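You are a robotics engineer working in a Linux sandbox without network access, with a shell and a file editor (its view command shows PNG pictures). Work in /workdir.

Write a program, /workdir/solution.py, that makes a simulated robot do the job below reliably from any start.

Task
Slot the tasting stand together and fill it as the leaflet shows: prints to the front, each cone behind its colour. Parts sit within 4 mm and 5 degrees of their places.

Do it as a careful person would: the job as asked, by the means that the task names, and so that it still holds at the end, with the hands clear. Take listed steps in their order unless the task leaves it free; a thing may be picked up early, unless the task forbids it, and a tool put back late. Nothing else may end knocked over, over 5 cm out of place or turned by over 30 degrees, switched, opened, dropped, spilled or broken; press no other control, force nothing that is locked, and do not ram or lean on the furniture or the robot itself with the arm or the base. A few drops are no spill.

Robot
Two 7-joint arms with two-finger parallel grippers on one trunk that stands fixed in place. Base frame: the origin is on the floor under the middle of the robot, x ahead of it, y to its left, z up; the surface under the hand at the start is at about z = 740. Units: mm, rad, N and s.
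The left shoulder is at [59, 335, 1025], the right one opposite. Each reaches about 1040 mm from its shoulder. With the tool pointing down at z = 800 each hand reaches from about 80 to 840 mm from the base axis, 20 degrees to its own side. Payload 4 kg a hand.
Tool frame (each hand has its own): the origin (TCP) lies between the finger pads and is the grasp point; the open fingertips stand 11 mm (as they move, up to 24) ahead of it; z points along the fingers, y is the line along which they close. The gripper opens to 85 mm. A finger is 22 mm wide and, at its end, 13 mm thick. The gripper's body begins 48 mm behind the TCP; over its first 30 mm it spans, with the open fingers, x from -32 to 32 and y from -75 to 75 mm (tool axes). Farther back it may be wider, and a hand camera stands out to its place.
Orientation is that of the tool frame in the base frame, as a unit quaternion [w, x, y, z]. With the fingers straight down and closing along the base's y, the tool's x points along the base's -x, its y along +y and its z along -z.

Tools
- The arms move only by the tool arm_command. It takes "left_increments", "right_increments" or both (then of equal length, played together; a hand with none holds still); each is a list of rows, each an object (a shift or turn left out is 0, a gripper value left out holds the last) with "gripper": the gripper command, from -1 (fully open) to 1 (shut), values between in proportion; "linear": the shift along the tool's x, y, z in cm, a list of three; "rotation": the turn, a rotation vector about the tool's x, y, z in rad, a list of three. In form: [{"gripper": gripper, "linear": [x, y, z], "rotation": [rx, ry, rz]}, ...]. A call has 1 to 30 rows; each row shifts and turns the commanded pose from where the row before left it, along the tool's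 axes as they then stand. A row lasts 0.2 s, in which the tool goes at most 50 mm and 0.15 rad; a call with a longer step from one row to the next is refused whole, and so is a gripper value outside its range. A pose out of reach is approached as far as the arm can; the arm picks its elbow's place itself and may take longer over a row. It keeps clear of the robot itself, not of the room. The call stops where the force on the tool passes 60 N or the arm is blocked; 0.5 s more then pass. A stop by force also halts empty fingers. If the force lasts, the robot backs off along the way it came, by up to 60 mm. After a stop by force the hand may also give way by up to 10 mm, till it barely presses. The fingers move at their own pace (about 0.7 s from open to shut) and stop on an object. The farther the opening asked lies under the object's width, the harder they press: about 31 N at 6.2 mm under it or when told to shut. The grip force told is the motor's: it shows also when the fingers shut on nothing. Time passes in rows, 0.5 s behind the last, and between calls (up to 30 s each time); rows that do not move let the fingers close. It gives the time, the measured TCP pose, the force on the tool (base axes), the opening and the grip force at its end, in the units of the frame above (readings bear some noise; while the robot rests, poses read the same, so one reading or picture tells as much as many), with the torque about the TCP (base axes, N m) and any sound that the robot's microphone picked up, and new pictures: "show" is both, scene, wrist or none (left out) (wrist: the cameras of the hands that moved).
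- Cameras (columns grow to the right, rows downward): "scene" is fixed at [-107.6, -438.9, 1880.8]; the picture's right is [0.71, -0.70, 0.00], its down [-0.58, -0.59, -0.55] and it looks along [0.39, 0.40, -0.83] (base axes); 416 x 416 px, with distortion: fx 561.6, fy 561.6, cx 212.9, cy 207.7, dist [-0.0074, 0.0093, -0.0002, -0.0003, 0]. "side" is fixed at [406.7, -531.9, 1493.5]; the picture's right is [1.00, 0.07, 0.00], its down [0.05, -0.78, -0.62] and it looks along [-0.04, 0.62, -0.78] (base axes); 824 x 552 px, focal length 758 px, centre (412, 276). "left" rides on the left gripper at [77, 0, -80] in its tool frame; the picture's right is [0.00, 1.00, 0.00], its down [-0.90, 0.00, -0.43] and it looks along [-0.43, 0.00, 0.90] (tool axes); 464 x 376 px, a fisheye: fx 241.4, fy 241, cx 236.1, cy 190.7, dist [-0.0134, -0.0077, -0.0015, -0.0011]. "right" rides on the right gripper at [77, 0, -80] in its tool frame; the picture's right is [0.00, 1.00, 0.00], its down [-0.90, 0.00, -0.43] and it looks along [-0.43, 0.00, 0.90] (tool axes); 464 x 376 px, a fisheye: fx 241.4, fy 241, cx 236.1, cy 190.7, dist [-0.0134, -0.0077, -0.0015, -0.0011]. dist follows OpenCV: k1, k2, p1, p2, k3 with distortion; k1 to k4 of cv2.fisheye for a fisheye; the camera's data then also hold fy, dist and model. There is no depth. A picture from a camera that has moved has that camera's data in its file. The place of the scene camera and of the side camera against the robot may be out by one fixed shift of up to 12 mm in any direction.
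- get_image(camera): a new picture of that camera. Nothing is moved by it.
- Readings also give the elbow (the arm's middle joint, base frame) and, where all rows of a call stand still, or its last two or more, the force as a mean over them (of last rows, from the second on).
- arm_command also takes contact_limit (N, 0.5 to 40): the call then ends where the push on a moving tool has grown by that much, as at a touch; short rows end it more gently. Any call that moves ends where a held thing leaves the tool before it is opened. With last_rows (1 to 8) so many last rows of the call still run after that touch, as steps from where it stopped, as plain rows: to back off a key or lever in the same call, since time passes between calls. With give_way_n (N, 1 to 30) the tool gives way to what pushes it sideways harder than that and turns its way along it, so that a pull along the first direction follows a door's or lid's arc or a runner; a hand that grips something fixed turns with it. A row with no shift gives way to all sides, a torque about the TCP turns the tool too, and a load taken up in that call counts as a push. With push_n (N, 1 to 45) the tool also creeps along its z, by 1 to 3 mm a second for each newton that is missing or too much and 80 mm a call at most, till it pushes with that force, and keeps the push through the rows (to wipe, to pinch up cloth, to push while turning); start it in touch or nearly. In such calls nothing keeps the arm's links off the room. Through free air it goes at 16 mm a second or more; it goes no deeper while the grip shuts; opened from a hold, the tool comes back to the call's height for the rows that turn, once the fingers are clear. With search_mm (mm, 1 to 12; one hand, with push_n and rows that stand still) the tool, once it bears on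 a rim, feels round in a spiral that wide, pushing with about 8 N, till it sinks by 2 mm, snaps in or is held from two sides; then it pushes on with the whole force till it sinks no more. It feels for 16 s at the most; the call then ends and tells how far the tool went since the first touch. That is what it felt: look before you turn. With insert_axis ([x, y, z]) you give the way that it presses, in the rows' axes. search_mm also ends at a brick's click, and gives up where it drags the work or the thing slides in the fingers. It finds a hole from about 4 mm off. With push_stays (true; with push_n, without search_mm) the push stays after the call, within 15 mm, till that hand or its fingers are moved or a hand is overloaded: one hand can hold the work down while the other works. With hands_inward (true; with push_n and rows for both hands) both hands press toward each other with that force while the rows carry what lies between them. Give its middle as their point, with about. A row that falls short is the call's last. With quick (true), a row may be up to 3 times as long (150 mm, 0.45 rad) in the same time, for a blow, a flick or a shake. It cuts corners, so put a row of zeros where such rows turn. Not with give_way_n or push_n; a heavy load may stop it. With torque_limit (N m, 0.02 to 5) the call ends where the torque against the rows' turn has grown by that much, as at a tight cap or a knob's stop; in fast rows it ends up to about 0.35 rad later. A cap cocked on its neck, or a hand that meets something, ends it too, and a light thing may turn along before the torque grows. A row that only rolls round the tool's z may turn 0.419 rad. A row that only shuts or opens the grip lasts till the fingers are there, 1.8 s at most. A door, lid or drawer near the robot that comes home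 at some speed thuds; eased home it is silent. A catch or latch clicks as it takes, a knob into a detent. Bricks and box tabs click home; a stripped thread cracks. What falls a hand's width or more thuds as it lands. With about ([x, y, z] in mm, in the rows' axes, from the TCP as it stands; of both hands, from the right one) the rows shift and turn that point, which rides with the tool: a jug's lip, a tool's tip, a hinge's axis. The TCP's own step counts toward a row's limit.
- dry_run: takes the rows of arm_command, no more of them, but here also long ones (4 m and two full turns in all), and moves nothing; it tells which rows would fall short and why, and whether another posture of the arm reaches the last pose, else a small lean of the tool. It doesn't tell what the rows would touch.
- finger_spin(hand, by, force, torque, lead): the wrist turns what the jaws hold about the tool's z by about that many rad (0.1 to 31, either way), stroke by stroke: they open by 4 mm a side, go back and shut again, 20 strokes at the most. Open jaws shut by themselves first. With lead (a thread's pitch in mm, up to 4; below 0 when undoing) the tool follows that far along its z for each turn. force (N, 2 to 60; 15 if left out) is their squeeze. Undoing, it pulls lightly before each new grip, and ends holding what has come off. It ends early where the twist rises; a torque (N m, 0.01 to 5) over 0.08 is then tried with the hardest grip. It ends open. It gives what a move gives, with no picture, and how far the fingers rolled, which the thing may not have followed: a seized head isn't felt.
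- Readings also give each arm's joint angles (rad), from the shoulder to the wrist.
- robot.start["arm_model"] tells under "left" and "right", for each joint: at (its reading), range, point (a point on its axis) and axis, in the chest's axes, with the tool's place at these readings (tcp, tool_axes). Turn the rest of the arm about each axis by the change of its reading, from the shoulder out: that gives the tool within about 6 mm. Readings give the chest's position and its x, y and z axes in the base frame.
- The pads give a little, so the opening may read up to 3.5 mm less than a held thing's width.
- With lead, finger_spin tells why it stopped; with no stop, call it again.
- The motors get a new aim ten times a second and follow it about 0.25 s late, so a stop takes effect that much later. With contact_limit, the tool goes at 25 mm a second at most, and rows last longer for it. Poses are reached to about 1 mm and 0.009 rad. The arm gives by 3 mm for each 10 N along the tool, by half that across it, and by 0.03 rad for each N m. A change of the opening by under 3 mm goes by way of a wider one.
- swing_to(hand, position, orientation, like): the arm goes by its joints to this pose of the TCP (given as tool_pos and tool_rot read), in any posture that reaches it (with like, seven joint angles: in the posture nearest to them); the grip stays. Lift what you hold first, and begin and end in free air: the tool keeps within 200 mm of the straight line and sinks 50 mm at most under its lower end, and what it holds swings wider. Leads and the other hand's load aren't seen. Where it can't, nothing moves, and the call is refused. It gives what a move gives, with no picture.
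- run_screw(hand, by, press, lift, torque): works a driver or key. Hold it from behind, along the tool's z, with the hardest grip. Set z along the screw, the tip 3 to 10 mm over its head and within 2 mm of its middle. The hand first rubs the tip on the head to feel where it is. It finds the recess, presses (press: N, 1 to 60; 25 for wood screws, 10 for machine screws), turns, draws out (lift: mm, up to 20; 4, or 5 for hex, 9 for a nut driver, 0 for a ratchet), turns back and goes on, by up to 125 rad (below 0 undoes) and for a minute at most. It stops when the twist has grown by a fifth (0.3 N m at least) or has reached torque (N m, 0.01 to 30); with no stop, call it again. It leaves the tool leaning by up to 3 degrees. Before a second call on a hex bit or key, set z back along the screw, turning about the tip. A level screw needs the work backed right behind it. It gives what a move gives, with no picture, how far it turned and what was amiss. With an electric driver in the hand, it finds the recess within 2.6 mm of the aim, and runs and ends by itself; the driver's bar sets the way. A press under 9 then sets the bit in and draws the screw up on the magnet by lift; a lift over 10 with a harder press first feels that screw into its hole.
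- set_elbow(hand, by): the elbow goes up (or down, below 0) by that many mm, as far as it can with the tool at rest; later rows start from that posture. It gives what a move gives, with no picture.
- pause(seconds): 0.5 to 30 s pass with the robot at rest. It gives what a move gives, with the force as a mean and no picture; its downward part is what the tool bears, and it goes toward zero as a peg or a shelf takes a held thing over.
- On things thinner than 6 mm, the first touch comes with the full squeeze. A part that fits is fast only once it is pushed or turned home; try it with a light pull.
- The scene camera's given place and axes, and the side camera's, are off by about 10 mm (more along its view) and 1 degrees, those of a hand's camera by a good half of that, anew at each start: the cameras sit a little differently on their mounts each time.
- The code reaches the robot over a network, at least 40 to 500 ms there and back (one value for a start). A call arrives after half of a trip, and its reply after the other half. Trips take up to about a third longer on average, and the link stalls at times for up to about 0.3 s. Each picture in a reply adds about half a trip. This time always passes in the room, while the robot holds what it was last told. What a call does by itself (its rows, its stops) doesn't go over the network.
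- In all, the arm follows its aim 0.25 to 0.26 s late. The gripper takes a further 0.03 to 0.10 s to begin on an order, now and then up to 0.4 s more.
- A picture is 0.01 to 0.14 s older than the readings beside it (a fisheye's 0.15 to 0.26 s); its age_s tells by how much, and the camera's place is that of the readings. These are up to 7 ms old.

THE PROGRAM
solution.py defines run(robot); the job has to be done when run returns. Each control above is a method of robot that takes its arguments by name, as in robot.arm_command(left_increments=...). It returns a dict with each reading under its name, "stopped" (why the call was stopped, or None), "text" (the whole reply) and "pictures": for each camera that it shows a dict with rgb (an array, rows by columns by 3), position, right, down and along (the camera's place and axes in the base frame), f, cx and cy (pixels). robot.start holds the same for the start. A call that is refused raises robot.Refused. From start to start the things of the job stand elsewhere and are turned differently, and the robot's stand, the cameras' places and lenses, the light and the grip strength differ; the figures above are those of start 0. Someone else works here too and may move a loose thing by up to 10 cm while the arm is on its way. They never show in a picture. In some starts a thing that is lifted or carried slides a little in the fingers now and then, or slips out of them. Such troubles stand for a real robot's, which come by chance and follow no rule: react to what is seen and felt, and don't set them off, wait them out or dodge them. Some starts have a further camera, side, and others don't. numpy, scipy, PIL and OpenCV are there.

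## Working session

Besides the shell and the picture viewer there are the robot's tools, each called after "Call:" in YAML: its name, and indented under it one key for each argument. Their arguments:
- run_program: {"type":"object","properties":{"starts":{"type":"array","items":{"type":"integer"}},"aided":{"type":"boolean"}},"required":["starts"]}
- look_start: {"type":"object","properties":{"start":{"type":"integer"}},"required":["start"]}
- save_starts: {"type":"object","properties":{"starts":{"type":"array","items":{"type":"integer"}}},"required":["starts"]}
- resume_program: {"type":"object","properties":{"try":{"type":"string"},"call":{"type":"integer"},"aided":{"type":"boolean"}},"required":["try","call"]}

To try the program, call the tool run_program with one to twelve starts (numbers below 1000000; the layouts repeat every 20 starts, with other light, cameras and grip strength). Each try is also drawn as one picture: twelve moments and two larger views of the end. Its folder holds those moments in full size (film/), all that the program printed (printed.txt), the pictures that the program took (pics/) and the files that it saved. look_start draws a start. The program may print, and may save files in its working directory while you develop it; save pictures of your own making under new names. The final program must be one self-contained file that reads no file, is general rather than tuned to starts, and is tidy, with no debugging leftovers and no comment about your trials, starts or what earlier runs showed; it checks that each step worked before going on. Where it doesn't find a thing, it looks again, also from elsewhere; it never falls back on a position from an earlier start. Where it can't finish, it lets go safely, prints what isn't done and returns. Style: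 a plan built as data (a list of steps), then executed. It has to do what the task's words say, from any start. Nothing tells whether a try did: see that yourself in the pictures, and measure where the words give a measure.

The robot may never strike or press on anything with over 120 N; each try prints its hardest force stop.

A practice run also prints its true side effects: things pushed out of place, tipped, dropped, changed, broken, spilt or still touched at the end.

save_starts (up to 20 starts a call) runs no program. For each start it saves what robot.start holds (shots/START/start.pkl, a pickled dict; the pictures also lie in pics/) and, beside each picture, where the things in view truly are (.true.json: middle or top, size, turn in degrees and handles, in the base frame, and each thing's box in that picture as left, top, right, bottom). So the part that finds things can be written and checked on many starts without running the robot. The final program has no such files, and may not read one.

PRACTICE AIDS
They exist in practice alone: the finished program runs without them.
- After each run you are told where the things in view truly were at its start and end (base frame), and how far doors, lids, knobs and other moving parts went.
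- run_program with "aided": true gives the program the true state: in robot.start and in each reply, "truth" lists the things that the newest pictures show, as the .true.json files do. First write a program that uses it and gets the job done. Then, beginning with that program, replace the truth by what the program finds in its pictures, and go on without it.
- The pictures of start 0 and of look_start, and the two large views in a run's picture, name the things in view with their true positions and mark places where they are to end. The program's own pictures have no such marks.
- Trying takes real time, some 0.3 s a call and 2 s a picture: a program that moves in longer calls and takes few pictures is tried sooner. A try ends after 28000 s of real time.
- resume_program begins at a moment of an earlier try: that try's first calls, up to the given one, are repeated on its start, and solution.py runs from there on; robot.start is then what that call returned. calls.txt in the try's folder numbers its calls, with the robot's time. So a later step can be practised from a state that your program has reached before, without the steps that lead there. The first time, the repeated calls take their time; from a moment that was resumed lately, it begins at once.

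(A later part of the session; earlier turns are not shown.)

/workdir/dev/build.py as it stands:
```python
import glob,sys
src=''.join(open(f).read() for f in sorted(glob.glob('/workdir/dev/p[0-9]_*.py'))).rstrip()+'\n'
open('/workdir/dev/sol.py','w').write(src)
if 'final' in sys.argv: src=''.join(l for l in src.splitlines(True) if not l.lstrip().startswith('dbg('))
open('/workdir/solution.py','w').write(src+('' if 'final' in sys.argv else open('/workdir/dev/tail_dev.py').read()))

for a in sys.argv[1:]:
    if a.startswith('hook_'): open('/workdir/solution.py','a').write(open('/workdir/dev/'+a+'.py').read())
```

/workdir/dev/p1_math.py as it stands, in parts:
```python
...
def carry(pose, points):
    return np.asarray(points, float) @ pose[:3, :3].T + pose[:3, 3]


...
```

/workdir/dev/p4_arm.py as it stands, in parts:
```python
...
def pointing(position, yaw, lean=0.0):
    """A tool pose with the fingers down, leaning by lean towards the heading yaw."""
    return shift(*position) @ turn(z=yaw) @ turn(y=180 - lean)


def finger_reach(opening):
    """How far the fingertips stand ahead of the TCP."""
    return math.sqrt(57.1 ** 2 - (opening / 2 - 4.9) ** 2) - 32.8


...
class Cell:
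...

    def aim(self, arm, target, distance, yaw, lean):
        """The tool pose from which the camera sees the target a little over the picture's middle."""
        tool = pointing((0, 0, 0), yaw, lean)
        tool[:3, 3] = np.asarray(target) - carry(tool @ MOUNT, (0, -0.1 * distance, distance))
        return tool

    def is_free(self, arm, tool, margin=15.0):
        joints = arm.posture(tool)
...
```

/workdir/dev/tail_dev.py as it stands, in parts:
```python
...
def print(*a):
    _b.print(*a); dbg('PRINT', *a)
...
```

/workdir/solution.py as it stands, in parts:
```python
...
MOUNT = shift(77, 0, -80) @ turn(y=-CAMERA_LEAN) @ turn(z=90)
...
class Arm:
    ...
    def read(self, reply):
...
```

```bash
cd /workdir/dev; cat p6_job.py
```

```text
# ---------------------------------------------------------------- the plan

LEANS = (0, -15, 15, -30, 30)
ANY_TURN = tuple(range(0, 360, 15))
LONGEST_DROP = 26.0


@dataclass(eq=False)
class Kind:
    """How a kind of part is handled. The fingers close along its y."""
    width: float        # between the pads
    gape: float         # the opening on the way to it and from it
    height: float       # of the point where it is held, over its origin
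    bites: tuple        # how far the fingertips may reach past that point, the best first
    top: float          # its own height
    lift: float         # the rise that takes it clear of where it waits or sits
    depth: float        # how far over its seat it first meets the stand
    press: float        # the force that seats it; 0 for what just rests there
    symmetry: tuple     # the turns that leave it the same
    play: np.ndarray    # its freedom where it waits
    clamps: list        # where else the pads can close on it: (a frame with that line as its y, the width there)

    @property
    def is_round(self):
        return self.symmetry is ANY_TURN


@dataclass(eq=False)
class Step:
    part: str
    kind: Kind
    seat: np.ndarray    # in the plinth's frame
    halts: tuple = ()   # seats where it may change hands if no single hand can do the step


ALONG_X, ALONG_Z = turn(z=90), turn(x=90)
SIDE_CLAMPS = ([(shift(x, 0, z), THICK) for x, z in ((0, 88), (30, 83), (58, 45), (25, 8))]
               + [(shift(z=z) @ ALONG_X, width) for z, width in ((7, 80), (95, 24), (99, 24), (103, 24))]
               + [(shift(57, 0, 53) @ ALONG_Z, 74.5)])
RAIL_CLAMPS = ([(shift(x, 0, 30 if abs(x) > 100 else 40), THICK) for x in (0, -45, 45, -90, 90, -123, 123)]
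               + [(shift(x, 0, 25) @ ALONG_Z, 50) for x in (0, -50, 50, -90, 90, -122, 122, -131, 131)])
SIGN_CLAMPS = [(shift(side * x, 0, z), THICK) for side in (-1, 1)
               for x, z in ((15, 122), (45, 122), (65, 120), (85, 116), (122, 90), (122, 60), (122, 34), (122, 14),
                            (15, 10), (55, 10), (92, 10))]
SHELF_CLAMPS = ([(shift(x, 0, 3), 52) for x in (0, 25, 53, 80, 120)]
                + [(shift(104, y, 3) @ ALONG_Z, THICK) for y in (-18, 18)])
CONE_CLAMPS = [(shift(z=CONE_HEIGHT - 4), 2 * CONE_RADIUS), (shift(z=55), 31)]
POT_CLAMPS = [(shift(z=z), 2 * POT_RADIUS) for z in (33, 7)]

SIDE_KIND = Kind(THICK, 14, SHOULDER, (25, 11), 99, 32, TAB, 8, (0, 180), IN_RACK, SIDE_CLAMPS)
RAIL_KIND = Kind(THICK, 24, 38, (17, 12), 50, 46, 2 * NOTCH, 8, (0,), IN_RACK, RAIL_CLAMPS)
SIGN_KIND = Kind(THICK, 24, 110, (15,), 134, 46, 2 * NOTCH, 8, (0,), IN_RACK, SIGN_CLAMPS)
SHELF_KIND = Kind(52, 62, 3, (15, 10), THICK, 25, 9, 6, (0, 180), ON_TABLE, SHELF_CLAMPS)
CONE_KIND = Kind(2 * CONE_RADIUS, 56, CONE_HEIGHT, (26, 21, 16, 11), CONE_HEIGHT, 85, CONE_SUNK, 0, ANY_TURN, UPRIGHT,
                 CONE_CLAMPS)
POT_KIND = Kind(2 * POT_RADIUS, 40, 31, (12, 7), 58, 30, POCKET_DEPTH, 5, ANY_TURN, UPRIGHT, POT_CLAMPS)
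NOTCHED = (RAIL_KIND, SIGN_KIND)

SIDE_FOOT = PLINTH_TOP - TAB
HUNG = SIDE_FOOT + SHOULDER - 2 * NOTCH
SHELF_FOOT = SIDE_FOOT + SHOULDER


def make_plan(cell, colours):
    """The leaflet's steps. Cones go into every other hole first, which leaves the fingers the most room."""
    plinth, rack = cell.things["plinth"], cell.things["rack"]
    near, far = sorted((shift(x, SLOT_Y, SIDE_FOOT) @ turn(z=90) for x in (-SLOT_X, SLOT_X)),
                       key=lambda seat: gap(plinth.pose @ seat, rack.pose)[0])
    return [
        Step("front side board", SIDE_KIND, far, (near,)),
        Step("rear side board", SIDE_KIND, near),
        Step("label rail", RAIL_KIND, shift(0, SLOT_Y - NOTCH_Y, HUNG)),
        Step("cone shelf", SHELF_KIND, shift(0, SLOT_Y, SHELF_FOOT)),
        Step("sign board", SIGN_KIND, shift(0, SLOT_Y + NOTCH_Y, HUNG)),
        *[Step(colours[hole] + " cone", CONE_KIND, shift(HOLES[hole], SLOT_Y, SHELF_FOOT + THICK - CONE_SUNK))
          for hole in (0, 2, 1, 3)],
        Step("toothpick pot", POT_KIND, shift(*POCKET, PLINTH_TOP - POCKET_DEPTH)),
    ]


# ---------------------------------------------------------------- choosing a hand and a hold


@dataclass
class Choice:
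    cost: float
    arm: Arm
    grip: np.ndarray    # the tool in the part's frame
    standoff: float     # how far over its hold the hand stops to look
    take: np.ndarray    # the turn of the part's frame for picking it up
    seat: np.ndarray    # the part's place in the plinth's frame


def holds(kind):
    """The ways to hold a part, the best first: (cost, the tool in its frame, the standoff)."""
    flips = (0,) if 180 in kind.symmetry else (0, 180)
    return sorted(((abs(lean) / 12 + (kind.bites[0] - bite) / 4,
                    pointing((0, 0, kind.height), flip, lean) @ shift(z=bite - finger_reach(kind.width)),
                    kind.top - kind.height + bite + 22)
                   for lean in LEANS for flip in flips for bite in kind.bites), key=lambda hold: hold[0])


def finger_play(kind):
    return (kind.gape - kind.width) / 2 - 1.8


def evasion(tool, hand, obstacles, play):
    """The shift along the closing line, within the play, that keeps the hand clearest: (clearance, shift)."""
    best = (-np.inf, 0.0)
    for y in sorted(set(np.linspace(-play, play, 5)), key=abs):
        clearance = hand.at(tool @ shift(y=y)).clearance(obstacles, 5.0)
        if clearance > best[0] + 0.1:
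            best = (clearance, y)
        if clearance >= 5.0 or clearance < -2 * play:
            break
    return best


def release_height(tool, kind, obstacles):
    """How far over its seat a part that just rests there is let go, so that the fingers stay clear."""
    hand, height = gripper_boxes(kind.gape), 0.0
    while not kind.press and height < LONGEST_DROP:
        missing = 2.0 - hand.at(shift(z=height) @ tool).clearance(obstacles, 5.0)
        if missing <= 0:
            break
        height += max(missing, 1.0)
    return min(height, LONGEST_DROP)


def strain(arm, tool, kind, rise, obstacles, play=0.0):
    """How awkward it is to come down on a pose from so far above; infinite if it can't be done.

    Where the fingers have play, they may as a last resort edge a loose neighbour aside by as much.
    """
    top = shift(z=rise) @ tool
    if arm.stretch(top) > LONGEST_REACH:
        return np.inf
    hand = gripper_boxes(kind.gape)
    clearance = np.inf
    for height in (0, rise / 3, 2 * rise / 3, rise):
        clearance = min(clearance, evasion(shift(z=height) @ tool, hand, obstacles, play)[0])
        if clearance < 0.5 - min(2 * play, 4.5):
            return np.inf
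    postures = [arm.posture(pose) for pose in (tool, top)]
    if any(joints is None for joints in postures) or arm.links(postures[0])[1:].clearance(obstacles) < 15:
        return np.inf
    return (max(arm.stretch(top) - 650, 0) / 25 + max(380 - arm.stretch(tool), 0) / 25
            + (5 - clearance) / 2 + 30 * (clearance < 0.5)
            + 4 * max(abs(postures[0][6]) - 2.2, 0) + max(-arm.side * tool[1, 3] - 100, 0) / 60)


def easiest(options):
    """The least of (cost, angle) pairs, stopping at the first that costs next to nothing."""
    best = (np.inf, 0)
    for option in options:
        best = min(best, option)
        if best[0] < 0.05:
            break
    return best


def placing(cell, step, arm, grip, obstacles):
    """The easiest turn in which to set the part in its seat with this grip: (strain, angle)."""
    def option(angle):
        tool = cell.things["plinth"].pose @ step.seat @ turn(z=angle) @ grip
        early = release_height(tool, step.kind, obstacles)
        rise = step.kind.depth + HOVER - early
        return strain(arm, shift(z=early) @ tool, step.kind, rise, obstacles) + (early / 10) ** 2, angle

    return easiest(map(option, step.kind.symmetry))


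def choose(cell, step):
    """The easiest way for one hand to take the upright part to its seat, or None."""
    part, kind = cell.things[step.part], step.kind
    obstacles = cell.obstacles(part)
    best = None
    for own, grip, standoff in holds(kind):
        for arm in cell.arms:
            if best and best.cost <= own:
                return best
            picking, take = easiest((strain(arm, part.pose @ turn(z=angle) @ grip, kind, max(standoff, kind.lift),
                                            obstacles, finger_play(kind)), angle) for angle in kind.symmetry)
            if own + picking < (best.cost if best else np.inf):
                setting, put = placing(cell, step, arm, grip, obstacles)
                if own + picking + setting < (best.cost if best else np.inf):
                    best = Choice(own + picking + setting, arm, grip, standoff, turn(z=take), step.seat @ turn(z=put))
    return best


# ---------------------------------------------------------------- choosing how to take up a fallen part

STANDOFF = 60.0
STEEPEST = 70.0
CLEAR_WIDTH = 800.0     # beyond it the bench holds things that belong to other work
ROLLS = (0, -12, 12, -24, 24)


@dataclass(eq=False)
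class Catch:
    arm: Arm
    kind: Kind          # with the width and the gape of this grip
    grip: np.ndarray    # the tool in the part's frame
    entry: np.ndarray   # the same while the fingers close
    take: np.ndarray    # the turn of the part's frame for it


def is_from_above(grip):
    return grip[2, 2] < -0.8


def clamp_grips(kind, bites, rolls=(0,)):
    """The ways for the pads to close on a part: (cost, the kind with that width, the tool in its frame).

    Only on a wide hold can the hand be rolled against the part.
    """
    for clamp, width in kind.clamps:
        held = replace(kind, width=width, gape=min(width + 9, FULL_OPENING))
        for lean, flip, bite, roll in product(range(0, 360, 15), (0, 180), bites, rolls if width > 45 else (0,)):
            depth = bite + width / 2 * abs(math.sin(math.radians(roll)))
            grip = clamp @ pointing((0, 0, 0), flip, lean) @ turn(x=roll) @ shift(z=depth - finger_reach(width))
            yield 8 / bite + abs(clamp[0, 3]) / 60 + abs(roll) / 6 + 3 * (not is_from_above(grip)), held, grip


def hook_grips(kind, shape):
    """The ways to get one finger under the edge of a flat-lying board: (cost, the kind, the grip, the entry).

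    The hand comes in wide open, which lets it lie flattest, and rolled against the board.
    """
    outline = shape.edges(2000 * shape.normal)[0]
    thin = replace(kind, clamps=[(clamp, width) for clamp, width in kind.clamps if width == THICK])
    for cost, held, grip in clamp_grips(thin, (9, 4, 1)):
        points = carry(inverse(grip), outline)
        edge = points[np.abs(points[:, 0]) < 16, 2].min()
        depth = finger_reach(THICK) - edge
        for roll in (-38, -33, -28, -23, 23, 28, 33, 38) if 9 < depth < 24 else ():
            entry = (grip @ shift(0, math.copysign(THICK / 2, roll), edge) @ turn(x=-roll)
                     @ shift(0, -math.copysign(FULL_OPENING / 2 - 2, roll), depth - finger_reach(FULL_OPENING)))
            yield cost + abs(roll) / 10, replace(held, gape=FULL_OPENING), grip, entry


def can_come_in(kind, tool, obstacles):
    hand = gripper_boxes(kind.gape)
    return all(hand.at(tool @ shift(z=-back)).clearance(obstacles, 2.0) > 1 for back in np.linspace(0, STANDOFF, 4))


def can_grip(kind, grip, shape):
    """Whether the open hand is clear of the part, and the pads then have enough of it between them."""
    pads = gripper_boxes(kind.width - 14).at(grip)
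    return can_come_in(kind, grip, shape.boxes) and pads.clearance(shape.boxes) < -4.5


def can_reach(arm, tools, obstacles):
    postures = (arm.posture(tool) for tool in tools)
    return all(joints is not None and arm.links(joints)[1:].clearance(obstacles) > 15 for joints in postures)


def catches(cell, step):
    """The ways to close a hand on the part as it lies, the best first. Chance varies them from try to try.

    Later come those in which the fingertips may touch what the part lies on, and last the hooks, the flattest first.
    """
    part, offered = cell.things[step.part], set()
    surroundings = [cell.obstacles(part).at(shift(z=-slack)) for slack in (0.0, 2.5)]
    clamps = clamp_grips(step.kind, (20, 13, 9, 6, 3, 2), (0,) if step.kind.is_round else ROLLS)
    for grips in (((*clamp, clamp[2]) for clamp in clamps), hook_grips(step.kind, part.shape)):
        ranked = []
        for (cost, kind, grip, entry), take in product(grips, [turn(z=angle) for angle in step.kind.symmetry]):
            tool = part.pose @ take @ entry
            tilt = math.degrees(math.acos(np.clip(-tool[2, 2], -1, 1)))
            outside = max(abs(carry(tool, (0, 0, -100))[1]) - CLEAR_WIDTH / 2, 0)
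            if tilt < STEEPEST:
                cost += (tilt / 28) ** 2 if entry is grip else (STEEPEST - tilt) / 3
                ranked.append((cost + outside / 40 + cell.random.random() / 2, kind, grip, entry, take))
        for obstacles, (_, kind, grip, entry, take) in product(surroundings, sorted(ranked, key=lambda row: row[0])):
            tool = part.pose @ take @ entry
            arms = [arm for arm in cell.arms if (entry.tobytes(), arm) not in offered]
            if (arms and can_come_in(kind, tool, obstacles) and can_grip(kind, grip, part.shape)
                    and gripper_boxes(kind.width).at(tool).clearance(obstacles, 2.0) > -0.5):
                for arm in sorted(arms, key=lambda arm: -arm.side * tool[1, 3]):
                    if can_reach(arm, (tool, tool @ shift(z=-STANDOFF)), obstacles):
                        offered.add((entry.tobytes(), arm))
                        yield Catch(arm, kind, grip, entry, take)


def meetings(cell, giving, taking):
    """Poses in the air in which the part can pass from one hand to the other, each coming from its own side."""
    first, second = giving.grip[:3, 2], taking.grip[:3, 2]
    hands = [gripper_boxes(catch.kind.gape).at(catch.grip) for catch in (giving, taking)]
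    if abs(first @ second) > 0.72 or hands[0].clearance(hands[1]) < 4:
        return
    down, across, side = unit(first + second), unit(first - second), giving.arm.side
    level = frame(rotation=np.array([-side * np.cross(down, across), -side * across, -down]))
    centre = shift(*-(giving.grip + taking.grip)[:3, 3] / 2)
    obstacles = Boxes.join([ROBOT, airspace_floor(TABLE + 195), cell.things["leaflet"].boxes()])
    for yaw, x in product((0, 25, -25, 50, -50), (450, 370, 530)):
        pose = shift(x, 0, TABLE + 320) @ turn(z=yaw) @ level @ centre
        if all(hand.at(pose).clearance(obstacles) > 10
               and can_reach(catch.arm, (pose @ catch.grip @ shift(z=-back) for back in (0, STANDOFF)), obstacles)
               for catch, hand in zip((giving, taking), hands)):
            yield pose


def plan_rescue(cell, step):
    """The catches that get the part from where it lies into a hand that can set it down, and its seat."""
    part = cell.things[step.part]
    obstacles = cell.obstacles(part)
    sides = [turn(z=angle) for angle in (0, 180) if angle in step.kind.symmetry]
    grips = [(kind, side @ grip) for _, kind, grip in sorted(clamp_grips(step.kind, (13, 9)), key=lambda row: row[0])
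             if can_grip(kind, grip, part.shape) for side in sides]
    grips = [(step.kind, grip) for _, grip, _ in holds(step.kind)] + grips
    takers = {arm: [Catch(arm, kind, grip, grip, turn()) for kind, grip in grips] for arm in cell.arms}

    @cache
    def seat_for(catch):
        if is_from_above(catch.grip):
            setting, put = placing(cell, replace(step, kind=catch.kind), catch.arm, catch.grip, obstacles)
            if setting < np.inf:
                return step.seat @ turn(z=put)
        return None

    def chains(chain, passes):
        last = chain[-1]
        if seat_for(last) is not None:
            yield chain
        elif passes:
            for taking in takers[cell.other(last.arm)]:
                if (passes > 1 or is_from_above(taking.grip)) and any(True for _ in meetings(cell, last, taking)):
                    yield from chains(chain + [taking], passes - 1)

    for passes, count in ((1, 300), (2, 12)):
        for catch in islice(catches(cell, step), count):
            for chain in chains([catch], passes):
                return chain, seat_for(chain[-1])
    raise Trouble("no hand can take the %s to its place" % step.part)
```

```bash
cd /workdir/dev; head -c 29000 p7_hands.py
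```

```text
# ---------------------------------------------------------------- keeping track

IN_HAND = freedom(4, 0.7, 4, 1, 4, 0.7)
CONE_IN_HAND = freedom(8, 8, 4, 4, 4, 0.01)
IN_SEAT = freedom(3, 3, 3, 3, 3, 1)
ROUND_IN_SEAT = freedom(3, 3, 3, 3, 3, 0.01)
AS_SEEN = freedom(0.2, 0.2, 0.2, 0.05, 0.05, 0.05)


def track_stand(cell, views):
    """Follow the plinth, and with it all that stands on it."""
    plinth = cell.things["plinth"]
    before = plinth.pose
    if not borne_out(cell, plinth, views, freedom(3, 3, 0.01, 0.001, 0.001, 1), least=0.4):
        raise Moved("plinth")
    for name in cell.placed:
        cell.things[name].pose = plinth.pose @ inverse(before) @ cell.things[name].pose


def track_load(cell, arm, views):
    """Follow the held part, which may have slid or turned between the pads; a wide swing has to show clearly.

    The small pot, which is felt into its pocket anyway, keeps its grip where it is too dim to make out.
    """
    part, pads = arm.load, arm.tool @ shift(z=12)
    slides, rolls, pitches, play = (0, 6, 12, 18, 24, -8), (0,), (0, -7, 7), IN_HAND
    if part.shape is POT:
        slides, pitches = (0, 10), (0,)
    elif arm.kind.is_round:
        slides, rolls, play = (0, 10), (0, -8, 8), CONE_IN_HAND
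    elif np.abs(arm.grip[:3, 1]).max() < 0.99:
        slides, rolls, play = (0, 10), ROLLS, ANY_WAY
    elif abs(arm.grip[1, 1]) < 0.99:
        play = ANY_WAY

    def shows(swings, least):
        guesses = [shift(z=-slide) @ pads @ turn(x=roll, y=pitch) @ inverse(pads) @ part.pose
                   for slide, roll, pitch in swings]
        return borne_out(cell, part, views, play, guesses, least)

    if shows(product(slides, rolls, pitches), 0.47) or shows(product([0], [0], range(-90, 91, 6)), 0.62):
        arm.grip = inverse(part.pose) @ arm.tool
    elif part.shape is not POT:
        raise Trouble("can't make out the %s in the hand" % part.name)


def post_watcher(cell, arm, target):
    """Bring the other hand to where its camera looks at the held part along the closing line."""
    watcher, part = cell.other(arm), arm.load
    middle = carry(part.pose, (0, 0, 0))
    screens = Boxes.join([cell.screens(part), arm.boxes()])
    marks = carry(part.pose, part.shape.edges(carry(inverse(part.pose), watcher.tool[:3, 3]))[0])[::3]
    ranked = []
    for yaw in range(0, 360, 15):
        for lean in (10, 25, 40):
            for distance in (230, 280, 340):
                tool = cell.aim(watcher, middle, distance, yaw, lean)
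                eye = carry(tool, MOUNT[:3, 3])
                if 330 < watcher.stretch(tool) < 700 and tool[2, 3] > TABLE + 90:
                    way, swing = gap(watcher.tool, tool)
                    ranked.append((distance / 250 - 2.5 * min(abs(unit(middle - eye) @ part.pose[:3, 1]), 0.75)
                                   + way / 1500 + swing / 600 + 3 * screens.hide(eye, marks).mean(), tool))
    ranked.sort(key=lambda pair: pair[0])
    cell.open_safely(watcher, FULL_OPENING)
    hand = gripper_boxes(FULL_OPENING)
    sweep = Boxes.join(hand.at(shift(z=z) @ target @ arm.grip) for z in (0, 60))
    tools = [tool for _, tool in ranked if hand.at(tool).clearance(sweep) > 20]
    return [watcher] if cell.go_to_any(watcher, tools, (watcher,)) else []


# ---------------------------------------------------------------- picking up and putting down

FEELERS = ((0, 0), (0, 0), (0, 1), (0, -1), (1, 0), (-1, 0), (0.9, 0.9), (-0.9, -0.9), (0.9, -0.9), (-0.9, 0.9))
COAXINGS = ((12, {"give_way_n": 2}), (14, {"search_mm": 2}), (16, {"give_way_n": 1}))


def approach(cell, step, choice):
    """Come down on the part, looking at it first from over the tall things and then from close by."""
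    arm, part = choice.arm, cell.things[step.part]
    hold = part.pose @ choice.grip
    highs = [rise for rise in np.arange(TALL_THINGS + 40 - hold[2, 3], choice.standoff + 20, -20)
             if arm.stretch(shift(z=rise) @ hold) < LONGEST_REACH - 5]
    for rise in highs[:1] + [choice.standoff]:
        goal = shift(z=rise) @ part.pose @ choice.grip
        if highs and rise == choice.standoff:
            cell.settle(arm, goal, 3.0)
        else:
            cell.travel(arm, goal)
        views, expected = [cell.look(arm)], part.pose
        guesses = [shift(*offset) @ expected for offset in disc(9, 0, 6)]
        if not borne_out(cell, part, views, step.kind.play, guesses, 0.45) or gap(expected, part.pose)[0] > 20:
            part.pose = expected
            raise Moved(part.name)
    for name in set(RACK_BOARDS) - cell.placed - {part.name} if part.name in RACK_BOARDS else ():
        borne_out(cell, cell.things[name], views, IN_RACK)


def pick_up(cell, step, choice):
    arm, kind, part = choice.arm, step.kind, cell.things[step.part]
    part.pose = part.pose @ choice.take
    cell.open_safely(arm, kind.gape)
    approach(cell, step, choice)
    hold = part.pose @ choice.grip
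    hand, obstacles = gripper_boxes(kind.gape), cell.obstacles(part)
    over = shift(z=choice.standoff - 19) @ hold
    room, wide = evasion(over, hand, obstacles, 8.0)
    if room < 0:
        raise Trouble("the hand has no room beside the " + part.name)
    aside = evasion(hold, hand, obstacles, finger_play(kind))[1]
    cell.settle(arm, shift(z=19) @ over @ shift(y=wide), 2.0)
    cell.settle(arm, over @ shift(y=wide), 1.5)
    cell.settle(arm, over @ shift(y=aside), 0.6)
    if cell.nudge(arm, (0, 0, hold[2, 3] - arm.tool[2, 3]), 3.0, contact_limit=5):
        if arm.tool[2, 3] - hold[2, 3] > 0.3 * kind.bites[0]:
            raise Blocked("the fingers met something beside the " + part.name)
        hold[2, 3] = arm.tool[2, 3] + 1.5
    rows = rows_through(arm.tool, between(arm.tool, frame(hold[:3, 3], arm.tool[:3, :3]), step=1.0))
    rows[0]["gripper"] = gripper_value(kind.width + 3)
    close_on(cell, arm, kind, part, rows)
    lift_off(cell, arm, kind.lift)


def close_on(cell, arm, kind, part, rows):
    """Play the last rows of the way to a part, shut the fingers and see that they hold it."""
    cell.command(arm, rows + [{}, {"gripper": 1}, {}, {}])
    if not kind.width - 4.5 < arm.opening < kind.width + 2.5:
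        cell.set_opening(arm, kind.gape)
        raise Moved(part.name)
    cell.homes.setdefault(part.name, part.pose)
    arm.load, arm.kind, arm.grip, arm.source = part, kind, inverse(part.pose) @ arm.tool, part.pose
    if abs(arm.grip[1, 1]) > 0.99:
        arm.grip[1, 3] = 0.0


def lift_off(cell, arm, rise):
    if cell.nudge(arm, (0, 0, rise), 4.0, contact_limit=12):
        name = arm.load.name
        put_back(cell, arm)
        raise Trouble("the %s doesn't come free" % name)


def swing_up(cell, catch, part):
    """Shut the hand, whose lower finger raises the board's edge, and rise till the board lies along the pads."""
    corners = part.shape.boxes.corners.reshape(-1, 3)
    pivot = corners[np.argmax(corners @ catch.grip[:3, 2])]
    swing = frame(rotation=(catch.entry @ inverse(catch.grip))[:3, :3])
    cell.set_opening(catch.arm, 0)
    cell.straight(catch.arm, part.pose @ shift(*pivot) @ swing @ shift(*-pivot) @ catch.grip, 6.0, contact_limit=25)
    part.pose = catch.arm.tool @ inverse(catch.grip)


def seize(cell, catch, part):
    """From the standoff, go in along the fingers and close them on the part."""
    arm, hold = catch.arm, part.pose @ catch.entry
    cell.settle(arm, hold @ shift(z=-0.6 * STANDOFF), 0.6)
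    way = (hold - arm.tool)[:3, 3]
    if cell.nudge(arm, way, 3.0, contact_limit=5):
        missing = np.linalg.norm((hold - arm.tool)[:3, 3])
        cell.nudge(arm, -unit(way) * (STANDOFF if missing > 5 else 2.5), contact_limit=10)
        if missing > 5:
            raise Blocked("the fingers met something beside the " + part.name)
    if catch.entry is catch.grip:
        close_on(cell, arm, catch.kind, part, [{"gripper": gripper_value(catch.kind.width + 3)}])
    else:
        swing_up(cell, catch, part)
        close_on(cell, arm, catch.kind, part, [])


def hand_over(cell, giving, taking):
    """Pass the held part to the other hand in the air."""
    giver, taker, part = giving.arm, taking.arm, giving.arm.load
    cell.park(taker)
    cell.set_opening(taker, taking.kind.gape)
    if not cell.go_to_any(giver, [pose @ giving.grip for pose in meetings(cell, giving, taking)], (giver,)):
        raise Trouble("the hands can't meet")
    for _ in range(3):
        goal = part.pose @ taking.grip @ shift(z=-STANDOFF)
        if not cell.try_travel(taker, goal):
            raise Trouble("the hands can't meet")
        track_load(cell, giver, [cell.look(giver), cell.look(taker)])
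        distance, angle = gap(goal, part.pose @ taking.grip @ shift(z=-STANDOFF))
        dbg('   meet', round(distance, 1), round(angle, 1))
        if distance < 10 and angle < 5:
            break
    if gripper_boxes(taking.kind.gape).at(part.pose @ taking.grip).clearance(giver.boxes()) < 1:
        raise Trouble("the %s has slid too far" % part.name)
    seize(cell, taking, part)
    giver.load, taker.source = None, cell.homes[part.name]
    cell.set_opening(giver, giving.kind.gape)
    cell.nudge(giver, -STANDOFF * giver.tool[:3, 2], contact_limit=8)


def rescue(cell, step, views):
    """Take up a part that lies in any way, so that a hand holds it fit for its seat; returns the seat."""
    part = cell.things[step.part]
    chain, seat = plan_rescue(cell, step)
    dbg('   rescue', chain[0].arm.name, [(c.kind.width, carry(c.grip, (0, 0, finger_reach(c.kind.width))).round(), c.grip[:3, 2]) for c in chain])
    catch = chain[0]
    part.pose = part.pose @ catch.take
    cell.open_safely(catch.arm, catch.kind.gape)
    cell.travel(catch.arm, part.pose @ catch.entry @ shift(z=-STANDOFF))
    close = [cell.look(catch.arm)]
    if not (borne_out(cell, part, views + close, ANY_WAY) and borne_out(cell, part, close, AS_SEEN, least=0.3)):
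        raise Moved(part.name)
    seize(cell, catch, part)
    lift_off(cell, catch.arm, 70)
    for giving, taking in zip(chain, chain[1:]):
        hand_over(cell, giving, taking)
    return seat


def seat_pose(cell, step, seat, views):
    """Where the part is to go: what hangs on the side boards goes by how they lean."""
    plinth = cell.things["plinth"]
    if step.kind not in (*NOTCHED, SHELF_KIND):
        return plinth.pose @ seat
    leans = []
    for side in (thing for thing in cell.things.values() if thing.shape is SIDE):
        borne_out(cell, side, views, freedom(0.5, 0.3, 0.5, 2, 0.2, 0.3), reaches=(5, 3, 2))
        x = carry(inverse(plinth.pose) @ side.pose, (0, 0, SHOULDER))[0]
        leans.append(x - math.copysign(SLOT_X, x))
    dbg('   leans', np.round(leans, 2))
    return plinth.pose @ shift(x=np.mean(leans)) @ seat


def line_up(cell, step, seat, lookers, feeler):
    """Hold the part just over its seat, correcting by what the cameras see; returns where the seat is."""
    arm = cell.holder()
    for _ in range(4):
        views = [cell.look(looker) for looker in lookers]
        track_stand(cell, views)
        track_load(cell, arm, views)
        target = seat_pose(cell, step, seat, views) @ shift(*feeler)
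        hover = shift(z=step.kind.depth + 3.5) @ target
        distance, angle = gap(arm.load.pose, hover)
        dbg('   off', to_twist(inverse(hover) @ arm.load.pose) * [1, 1, 1, 57.3, 57.3, 57.3])
        if angle > 15:
            cell.travel(arm, shift(z=HOVER) @ hover @ arm.grip)
        else:
            cell.settle(arm, hover @ arm.grip, 0.3 if distance < 6 else 1.0, inverse(arm.grip)[:3, 3])
        if distance < 3 and angle < 1.0:
            break
    return target


def lower(cell, step, arm, target):
    """Let the part down and tell whether it went in; if not, lift it off again.

    A board that binds in the notches is coaxed further in, as pulling it out could lift the side boards.
    """
    kind, part = step.kind, arm.load

    def short():
        return part.pose[2, 3] - target[2, 3]

    if not kind.press:
        early = release_height(target @ arm.grip, kind, cell.obstacles(part))
        dbg('   early', early)
        cell.settle(arm, shift(z=early + 12) @ target @ arm.grip, 0.5, inverse(arm.grip)[:3, 3])
        cell.nudge(arm, (0, 0, -11), 2.0, contact_limit=4)
        return True
    cell.nudge(arm, (0, 0, -short() - 4), 1.5, contact_limit=kind.press)
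    if kind.is_round and short() > kind.depth / 2:
        cell.push_down(arm, 8, search_mm=4)
    dbg('   short', round(short(), 1), (inverse(target) @ part.pose)[:2, 3])
    if short() > (NOTCH - 1 if kind in NOTCHED else min(kind.depth / 2, 8)):
        cell.nudge(arm, (0, 0, kind.depth + 4 - short()), 3.0)
        return False
    if short() > 2.5:
        cell.nudge(arm, (0, 0, -short() - 4), 1.5, contact_limit=1.5 * kind.press)
    for force, manner in COAXINGS if kind in NOTCHED else ():
        if short() > 2.5:
            cell.push_down(arm, force, **manner)
            dbg('   coaxed', manner, round(short(), 1))
    return True


def let_go(cell, arm):
    arm.load, kind = None, arm.kind
    cell.command(arm, [{"gripper": gripper_value(kind.width + 3.5)}, {}, {"gripper": gripper_value(kind.gape)}, {}])
    cell.nudge(arm, (0, 0, kind.top - kind.height + kind.bites[0] + 15), 5.0, contact_limit=10)


def sits_right(cell, step, views):
    """Whether the views show the part in its seat."""
    part = cell.things[step.part]
    track_stand(cell, views)
    target = part.pose = cell.things["plinth"].pose @ step.seat
    guesses = [shift(z=z) @ target @ turn(y=pitch) for z in (6, 12, 20) for pitch in (0, -4, 4)]
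    seen = borne_out(cell, part, views, ROUND_IN_SEAT if step.kind.is_round else IN_SEAT, guesses, 0.45)
    face_front(cell, part, views)
    middle = shift(z=step.kind.top / 2)
    distance, angle = gap(target @ middle, part.pose @ middle)
    dbg('   SEATED', part.name, seen, to_twist(inverse(target @ middle) @ part.pose @ middle) * [1, 1, 1, 57.3, 57.3, 57.3])
    return seen and distance < (5 if step.kind.is_round else 3.2) and angle < 4


def press_home(cell, step):
    """Push down the higher end of a hung board with shut fingers; tells whether it then sits right."""
    part = cell.things[step.part]
    over = max((carry(part.pose, (x, 0, step.kind.top + 22)) for x in (-95, 95)), key=lambda point: point[2])
    poses = [pointing(over, heading(part.pose) + across, lean) @ shift(z=-finger_reach(0))
             for lean in (0, 20, -20) for across in (90, -90)]
    for arm in sorted(cell.arms, key=lambda arm: -arm.side * over[1]):
        cell.open_safely(arm, 0)
        if cell.go_to_any(arm, poses, (cell.other(arm), arm)):
            if cell.nudge(arm, (0, 0, -45), 2.0, contact_limit=4):
                cell.push_down(arm, 15, give_way_n=2)
            cell.nudge(arm, (0, 0, 50))
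            break
    return sits_right(cell, step, look_around(cell, part))


def put_down(cell, step, seat):
    arm = cell.holder()
    target = cell.things["plinth"].pose @ seat
    cell.travel(arm, shift(z=step.kind.depth + HOVER) @ target @ arm.grip)
    lookers = [arm] + post_watcher(cell, arm, target)
    if not any(lower(cell, step, arm, line_up(cell, step, seat, lookers, feeler)) for feeler in FEELERS):
        raise Trouble("the %s doesn't go in" % step.part)
    let_go(cell, arm)
    if not (sits_right(cell, step, [cell.look(looker) for looker in lookers])
            or step.kind in NOTCHED and any(press_home(cell, step) for _ in range(3))):
        raise Trouble("the %s doesn't sit right" % step.part)


def bare_spots(cell, arm):
    """Poses of the hand, leaning as it does now, with its load just over the bare table; the roomiest first."""
    things = Boxes.join(thing.boxes() for thing in cell.things_but([arm.load.name]))
    hand, load = cell.hand_boxes(arm), arm.load.shape.boxes.at(inverse(arm.grip))
    leaning = frame(rotation=arm.tool[:3, :3])
    height = TABLE + 20 - hand.at(leaning).corners[..., 2].min()
    poses = [shift(x, y, height) @ turn(z=yaw) @ leaning
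             for x, y, yaw in product(range(260, 561, 50), range(-300, 301, 50), range(0, 360, 45))]
    return sorted((pose for pose in poses if load.at(pose).corners[..., 0].min() > NEAR_EDGE),
                  key=lambda pose: -hand.at(pose).clearance(things, 80))


def put_back(cell, arm):
    """Set the held part down where it came from, or else on the bare table."""
    over = shift(z=arm.kind.lift + SLIDE) @ arm.source @ arm.grip
    if np.linalg.norm((over - arm.tool)[:2, 3]) > 5:
        spots = bare_spots(cell, arm)
        if any(cell.park(mover) and cell.try_travel(arm, over) for mover in (cell.other(arm), arm)):
            cell.settle(arm, over, 0.5)
        else:
            cell.go_to_any(arm, spots, ())
    cell.nudge(arm, (0, 0, TABLE - arm.load.boxes().corners[..., 2].min()), 2.0, contact_limit=5)
    let_go(cell, arm)


# ---------------------------------------------------------------- the job

ATTEMPTS = 9


def draw_back(cell):
    """Raise the empty hands that are down among the things."""
    for arm in cell.arms:
        if not arm.load and arm.tool[2, 3] < TALL_THINGS + 40:
            cell.nudge(arm, (0, 0, 45), contact_limit=15)


def recover(cell, step, troubles, seat):
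    """Take the hands back, give up a grip that has failed twice and look for what has moved."""
    last = troubles[-1]
    if cell.holder() and (seat is None or len(troubles) % 2 == 0):
        put_back(cell, cell.holder())
    draw_back(cell)
    if isinstance(last, Moved) and last.name not in cell.homes:
        if last.name == step.part and sum(str(trouble) == str(last) for trouble in troubles) > 1:
            cell.homes[step.part] = cell.things[step.part].pose
        else:
            find_again(cell, last.name)


def take(cell, step, usual):
    """Get the part into a hand that can set it down; returns its seat, or None if it sits there already.

    An upright part is taken by one of its usual holds, if that is allowed and there is room.
    """
    part, views = cell.things[step.part], []
    if step.part in cell.homes:
        seat = cell.things["plinth"].pose @ step.seat
        views = find_stray(cell, part, seat)
        found = part.pose
        if np.linalg.norm((found - seat)[:2, 3]) < 8 and sits_right(cell, step, views):
            return None
        part.pose = found
    upright = part.pose[2, 2] > math.cos(math.radians(5))
    choice = usual and upright and (choose(cell, step) or change_hands(cell, step))
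    if not choice:
        return rescue(cell, step, views or find_stray(cell, part, part.pose))
    dbg('   choice', choice.arm.name, round(choice.cost, 1), choice.grip[:3, 2], choice.standoff)
    pick_up(cell, step, choice)
    return choice.seat


def change_hands(cell, step):
    """Take the part to a halt on its way; returns how to go on from there, or None."""
    for halt in (Step(step.part, step.kind, seat) for seat in step.halts):
        choice = choose(cell, halt)
        if choice:
            pick_up(cell, halt, choice)
            put_down(cell, halt, choice.seat)
            return choose(cell, step)
    return None


def perform(cell, step):
    """Do one step, looking and trying again where something goes wrong."""
    troubles, seat = [], None
    cell.placed.discard(step.part)
    while len(troubles) < ATTEMPTS:
        try:
            if troubles:
                recover(cell, step, troubles, seat)
            if not cell.holder():
                seat = None
                seat = take(cell, step, usual=len(troubles) % 4 != 3)
            if cell.holder():
                put_down(cell, step, seat)
            cell.placed.add(step.part)
            return
        except Trouble as trouble:
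            dbg('TROUBLE', repr(trouble))
            troubles.append(trouble)
    raise troubles[-1]


def inspect(cell, plan):
    """Look over the finished stand, and put right what has shifted if nothing rests on it."""
    views = look_around(cell, cell.things["cone shelf"])
    for step in plan:
        part = cell.things[step.part]
        in_sight = sum(len(visible_edges(view, part, cell.screens(part))[0]) for view in views) > 50
        if in_sight and not sits_right(cell, step, views):
            cell.placed.discard(step.part)
            if step.kind in (SIGN_KIND, CONE_KIND, POT_KIND):
                perform(cell, step)
            elif sits_right(cell, step, views + look_around(cell, part, 120)):
                cell.placed.add(step.part)


def withdraw(cell):
    """Set down what is still held and take both hands clear."""
    for arm in cell.arms * 2:
        try:
            if arm.load:
                put_back(cell, arm)
            cell.park(arm)
        except Trouble:
            draw_back(cell)


def run(robot):
    cell, plan = Cell(robot), []
    try:
        plan = make_plan(cell, survey(cell))
        for step in plan:
            dbg('STEP', step.part)
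            perform(cell, step)
        dbg('STEP inspect')
        inspect(cell, plan)
    except Exception as trouble:
        dbg(_tb.format_exc())
        print("Stopped: %s." % trouble)
    withdraw(cell)
    left = [step.part for step in plan if step.part not in cell.placed] if plan else ["all parts"]
    print("Not in place: %s." % ", ".join(left) if left else "The stand is built and filled.")
```

```bash
cd /workdir/dev; python3 build.py final; cd ..; python3 - <<'E'
import ast,re
src=open('solution.py').read()
t=ast.parse(src)
print(len(src.splitlines()),'lines; long:',[i+1 for i,l in enumerate(src.splitlines()) if len(l)>120])
print('dbg' in src, '_tb' in src, '.id' in src, 'truth' in src, 'open(' in src)
names=[]
for n in ast.walk(t):
    if isinstance(n,(ast.FunctionDef,ast.ClassDef)): names.append(n.name)
for n in t.body:
    if isinstance(n,ast.Assign):
        for x in n.targets:
            for y in ast.walk(x):
                if isinstance(y,ast.Name): names.append(y.id)
    if isinstance(n,(ast.Import,ast.ImportFrom)):
        names+= [a.asname or a.name for a in n.names]
for n in names:
    if len(re.findall(r'\b'+n+r'\b',src))<2: print('unused',n)
# unused locals
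for f in ast.walk(t):
    if isinstance(f,ast.FunctionDef):
        st={x.id for x in ast.walk(f) if isinstance(x,ast.Name) and isinstance(x.ctx,ast.Store)}
        ld={x.id for x in ast.walk(f) if isinstance(x,ast.Name) and isinstance(x.ctx,ast.Load)}
        args={a.arg for a in f.args.args}
        u=(st|args)-ld-{'_','self'}
        if u: print(f.name,u)
# undefined names
import builtins
glob=set(names)|set(dir(builtins))
for f in t.body:
    loc={x.id for x in ast.walk(f) if isinstance(x,ast.Name) and isinstance(x.ctx,ast.Store)}|{x.arg for x in ast.walk(f) if isinstance(x,ast.arg)}|{x.name for x in ast.walk(f) if isinstance(x,ast.ExceptHandler)}
    for x in ast.walk(f):
        if isinstance(x,ast.Name) and x.id not in glob|loc: print('undefined',x.id,x.lineno)
E
grep -n "#" solution.py | grep -v -- "-----"; head -20 solution.py; cat dev/tail_dev.py
```

```text
2287 lines; long: []
False False False False False
unused run
unused __getitem__
aim {'arm'}
76:# A part's x runs to the right, its y to the back and its z up; its origin is under its middle.
90:# Hue, half width of the hue, saturation range and brightness range, taking the table as white.
902:        self.homes = {}  # where the parts waited that have left their places
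962:    # ---- moves
1008:    # ---- routes
1146:    share: float        # of the edge points that are borne out
1506:    width: float        # between the pads
1507:    gape: float         # the opening on the way to it and from it
1508:    height: float       # of the point where it is held, over its origin
1509:    bites: tuple        # how far the fingertips may reach past that point, the best first
1510:    top: float          # its own height
1511:    lift: float         # the rise that takes it clear of where it waits or sits
1512:    depth: float        # how far over its seat it first meets the stand
1513:    press: float        # the force that seats it; 0 for what just rests there
1514:    symmetry: tuple     # the turns that leave it the same
1515:    play: np.ndarray    # its freedom where it waits
1516:    clamps: list        # where else the pads can close on it: (a frame with that line as its y, the width there)
1527:    seat: np.ndarray    # in the plinth's frame
1528:    halts: tuple = ()   # seats where it may change hands if no single hand can do the step
1583:    grip: np.ndarray    # the tool in the part's frame
1584:    standoff: float     # how far over its hold the hand stops to look
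1585:    take: np.ndarray    # the turn of the part's frame for picking it up
1586:    seat: np.ndarray    # the part's place in the plinth's frame
1690:CLEAR_WIDTH = 800.0     # beyond it the bench holds things that belong to other work
1697:    kind: Kind          # with the width and the gape of this grip
1698:    grip: np.ndarray    # the tool in the part's frame
1699:    entry: np.ndarray   # the same while the fingers close
1700:    take: np.ndarray    # the turn of the part's frame for it
import math
from contextlib import suppress
from dataclasses import dataclass, field, replace
from functools import cache, cached_property
from itertools import islice, permutations, product

import cv2
import numpy as np
from scipy import ndimage
from scipy.spatial.transform import Rotation

# ---------------------------------------------------------------- frames (4 x 4, mm)


def frame(position=(0, 0, 0), rotation=None):
    result = np.eye(4)
    result[:3, 3] = position
    if rotation is not None:
        result[:3, :3] = rotation
    return result


# ==== development hooks
import time, pickle as _pk, builtins as _b, traceback as _tb, os as _os
np.set_printoptions(suppress=True, precision=2, linewidth=200)
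_LOG = None; _N = [0]; _CELL = [None]; _T0 = [time.time()]
def dbg(*a):
    global _LOG
    if _LOG is None: _LOG = open('log.txt', 'w')
    _b.print(*a, file=_LOG, flush=True)
def print(*a):
    _b.print(*a); dbg('PRINT', *a)
def _ps(p): return '[%.1f %.1f %.1f|%.1f t%.1f]' % (*p[:3, 3], heading(p), math.degrees(math.acos(min(1, abs(p[2, 2])))))
_look = Cell.look
def _look2(self, arm):
    v = _look(self, arm); v.id = _N[0]; _N[0] += 1; _CELL[0] = self
    _os.makedirs('views', exist_ok=True)
    _pk.dump(dict(pic=v.lens, hand=arm.name, robot=(v.robot.centres, v.robot.halves, v.robot.axes), offset=arm.camera.offset, white=arm.camera.white,
                  things={k: t.pose for k, t in self.things.items()}), open('views/%03d.pkl' % v.id, 'wb'))
    dbg('look', v.id, arm.name, _ps(arm.tool)); return v
Cell.look = _look2
_fit = fit; _F = []
def fit(thing, views, others, play, *a, **k):
    p0 = thing.pose; s = _fit(thing, views, others, play, *a, **k)
    d = to_twist(inverse(p0) @ thing.pose); d[3:] = np.degrees(d[3:])
    dbg('  fit#%d' % len(_F), thing.name, [v.id for v in views], _ps(thing.pose), 'd', d.round(1), ' '.join('%.2f/%d' % x for x in s))
    _F.append((thing.name, [v.id for v in views], p0, thing.pose, (others.centres, others.halves, others.axes), play, [v.camera.offset for v in views]))
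    _pk.dump(_F, open('fits.pkl', 'wb')); return s
_search = search
def search(views, marks, *a, **k):
    if len(a) > 3: return _search(views, marks, *a)
    t = time.process_time(); r = _search(views, marks, *a, **k); dbg('  search', marks[0][1], '%.2f' % r[0], _ps(r[1]), '%.1fs' % (time.process_time() - t)); return r
class _Proxy:
    def __init__(s, r): s._r = r; s.start = r.start; s.Refused = r.Refused; s.n = 0
    def __getattr__(s, name):
        def call(**k):
            s.n += 1
            try: r = getattr(s._r, name)(**k)
            except s.Refused as e: dbg('REFUSED', name, e); raise
            if name not in ('get_image', 'dry_run'):
                h = k.get('hand') or ('left' if 'left_increments' in k else 'right')
                rows = k.get(h + '_increments', [])
                extra = [l for l in r['text'].split('\n') if not l.startswith(('left_', 'right_', 'time_s', 'chest', 'left joints', 'right joints'))]
                dbg('#%d %.0fs' % (s.n, r['time_s']), name[:5], h[0], len(rows), {a: b for a, b in k.items() if a in ('contact_limit', 'push_n', 'search_mm')} or '', r[h + '_tool_pos'], 'F', r[h + '_force'], 'T', r[h + '_torque'], 'w', r[h + '_grip_width'], r[h + '_grasp_force'],
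                    'q', np.round(r[h + '_joint angles'], 1).tolist() if len(rows) > 8 or name != 'arm_command' else '', ' | '.join(extra).replace('the force on the tool changed by as much as was asked; the commanded pose now lies on the row\'s line, as far along as the tool got', 'touch')[:260])
            return r
        return call
_run = run
def run(robot):
    try: _run(_Proxy(robot))
    except Exception: dbg(_tb.format_exc()); raise
    finally:
        c = _CELL[0]
        if c:
            for k, t in c.things.items(): dbg('END', k, _ps(t.pose))
            for a in c.arms: dbg('END mount', a.name, to_twist(a.camera.offset) * [1, 1, 1, 1e3, 1e3, 1e3], a.camera.white)
        dbg('END real %.0fs cpu %.0fs' % (time.time() - _T0[0], time.process_time()))
```

```bash
cd /workdir/dev; grep -n "\.aim(" p[0-9]_*.py; python3 - <<'E'
import re,glob
s=open('p4_arm.py').read()
old='''    def aim(self, arm, target, distance, yaw, lean):
        """The tool pose from which the camera sees the target a little over the picture's middle."""
        tool = pointing((0, 0, 0), yaw, lean)
        tool[:3, 3] = np.asarray(target) - carry(tool @ MOUNT, (0, -0.1 * distance, distance))
        return tool

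'''
assert old in s
s=s.replace(old,'')
new='''def aim(target, distance, yaw, lean):
    """The tool pose from which the camera sees the target a little over the picture's middle."""
    tool = pointing((0, 0, 0), yaw, lean)
    tool[:3, 3] = np.asarray(target) - carry(tool @ MOUNT, (0, -0.1 * distance, distance))
    return tool


def finger_reach(opening):'''
s=s.replace('def finger_reach(opening):',new,1)
open('p4_arm.py','w').write(s)
for f in glob.glob('p[0-9]_*.py'):
    s=open(f).read()
    s=re.sub(r'cell\.aim\((arm|watcher), ','aim(',s)
    open(f,'w').write(s)
s=open('p1_math.py').read()
s='''"""Slots the tasting stand together and fills it.

The hands' cameras find the parts by fitting their outlines. make_plan lists the leaflet's steps as data; perform
carries out each one, checks it by sight and touch, and looks and tries again where something goes wrong.
"""
'''+s
open('p1_math.py','w').write(s)
E
grep -n "aim" p[0-9]_*.py; python3 build.py final; cd ..; python3 -c "
import solution; print('ok')"; rm -rf __pycache__
```

```text
p5_survey.py:62:            poses = [shift(*(closer * towards)) @ cell.aim(arm, point, distance, yaw + extra, -10)
p5_survey.py:74:            poses = [cell.aim(arm, point, distance + further, bearing + extra + flip, lean)
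p5_survey.py:228:            poses = [shift(*(closer * towards)) @ cell.aim(arm, target, distance, yaw + extra, lean)
p7_hands.py:57:                tool = cell.aim(watcher, middle, distance, yaw, lean)
p4_arm.py:39:def aim(target, distance, yaw, lean):
p5_survey.py:62:            poses = [shift(*(closer * towards)) @ aim(point, distance, yaw + extra, -10)
p5_survey.py:74:            poses = [aim(point, distance + further, bearing + extra + flip, lean)
p5_survey.py:228:            poses = [shift(*(closer * towards)) @ aim(target, distance, yaw + extra, lean)
p7_hands.py:57:                tool = aim(middle, distance, yaw, lean)
ok
```

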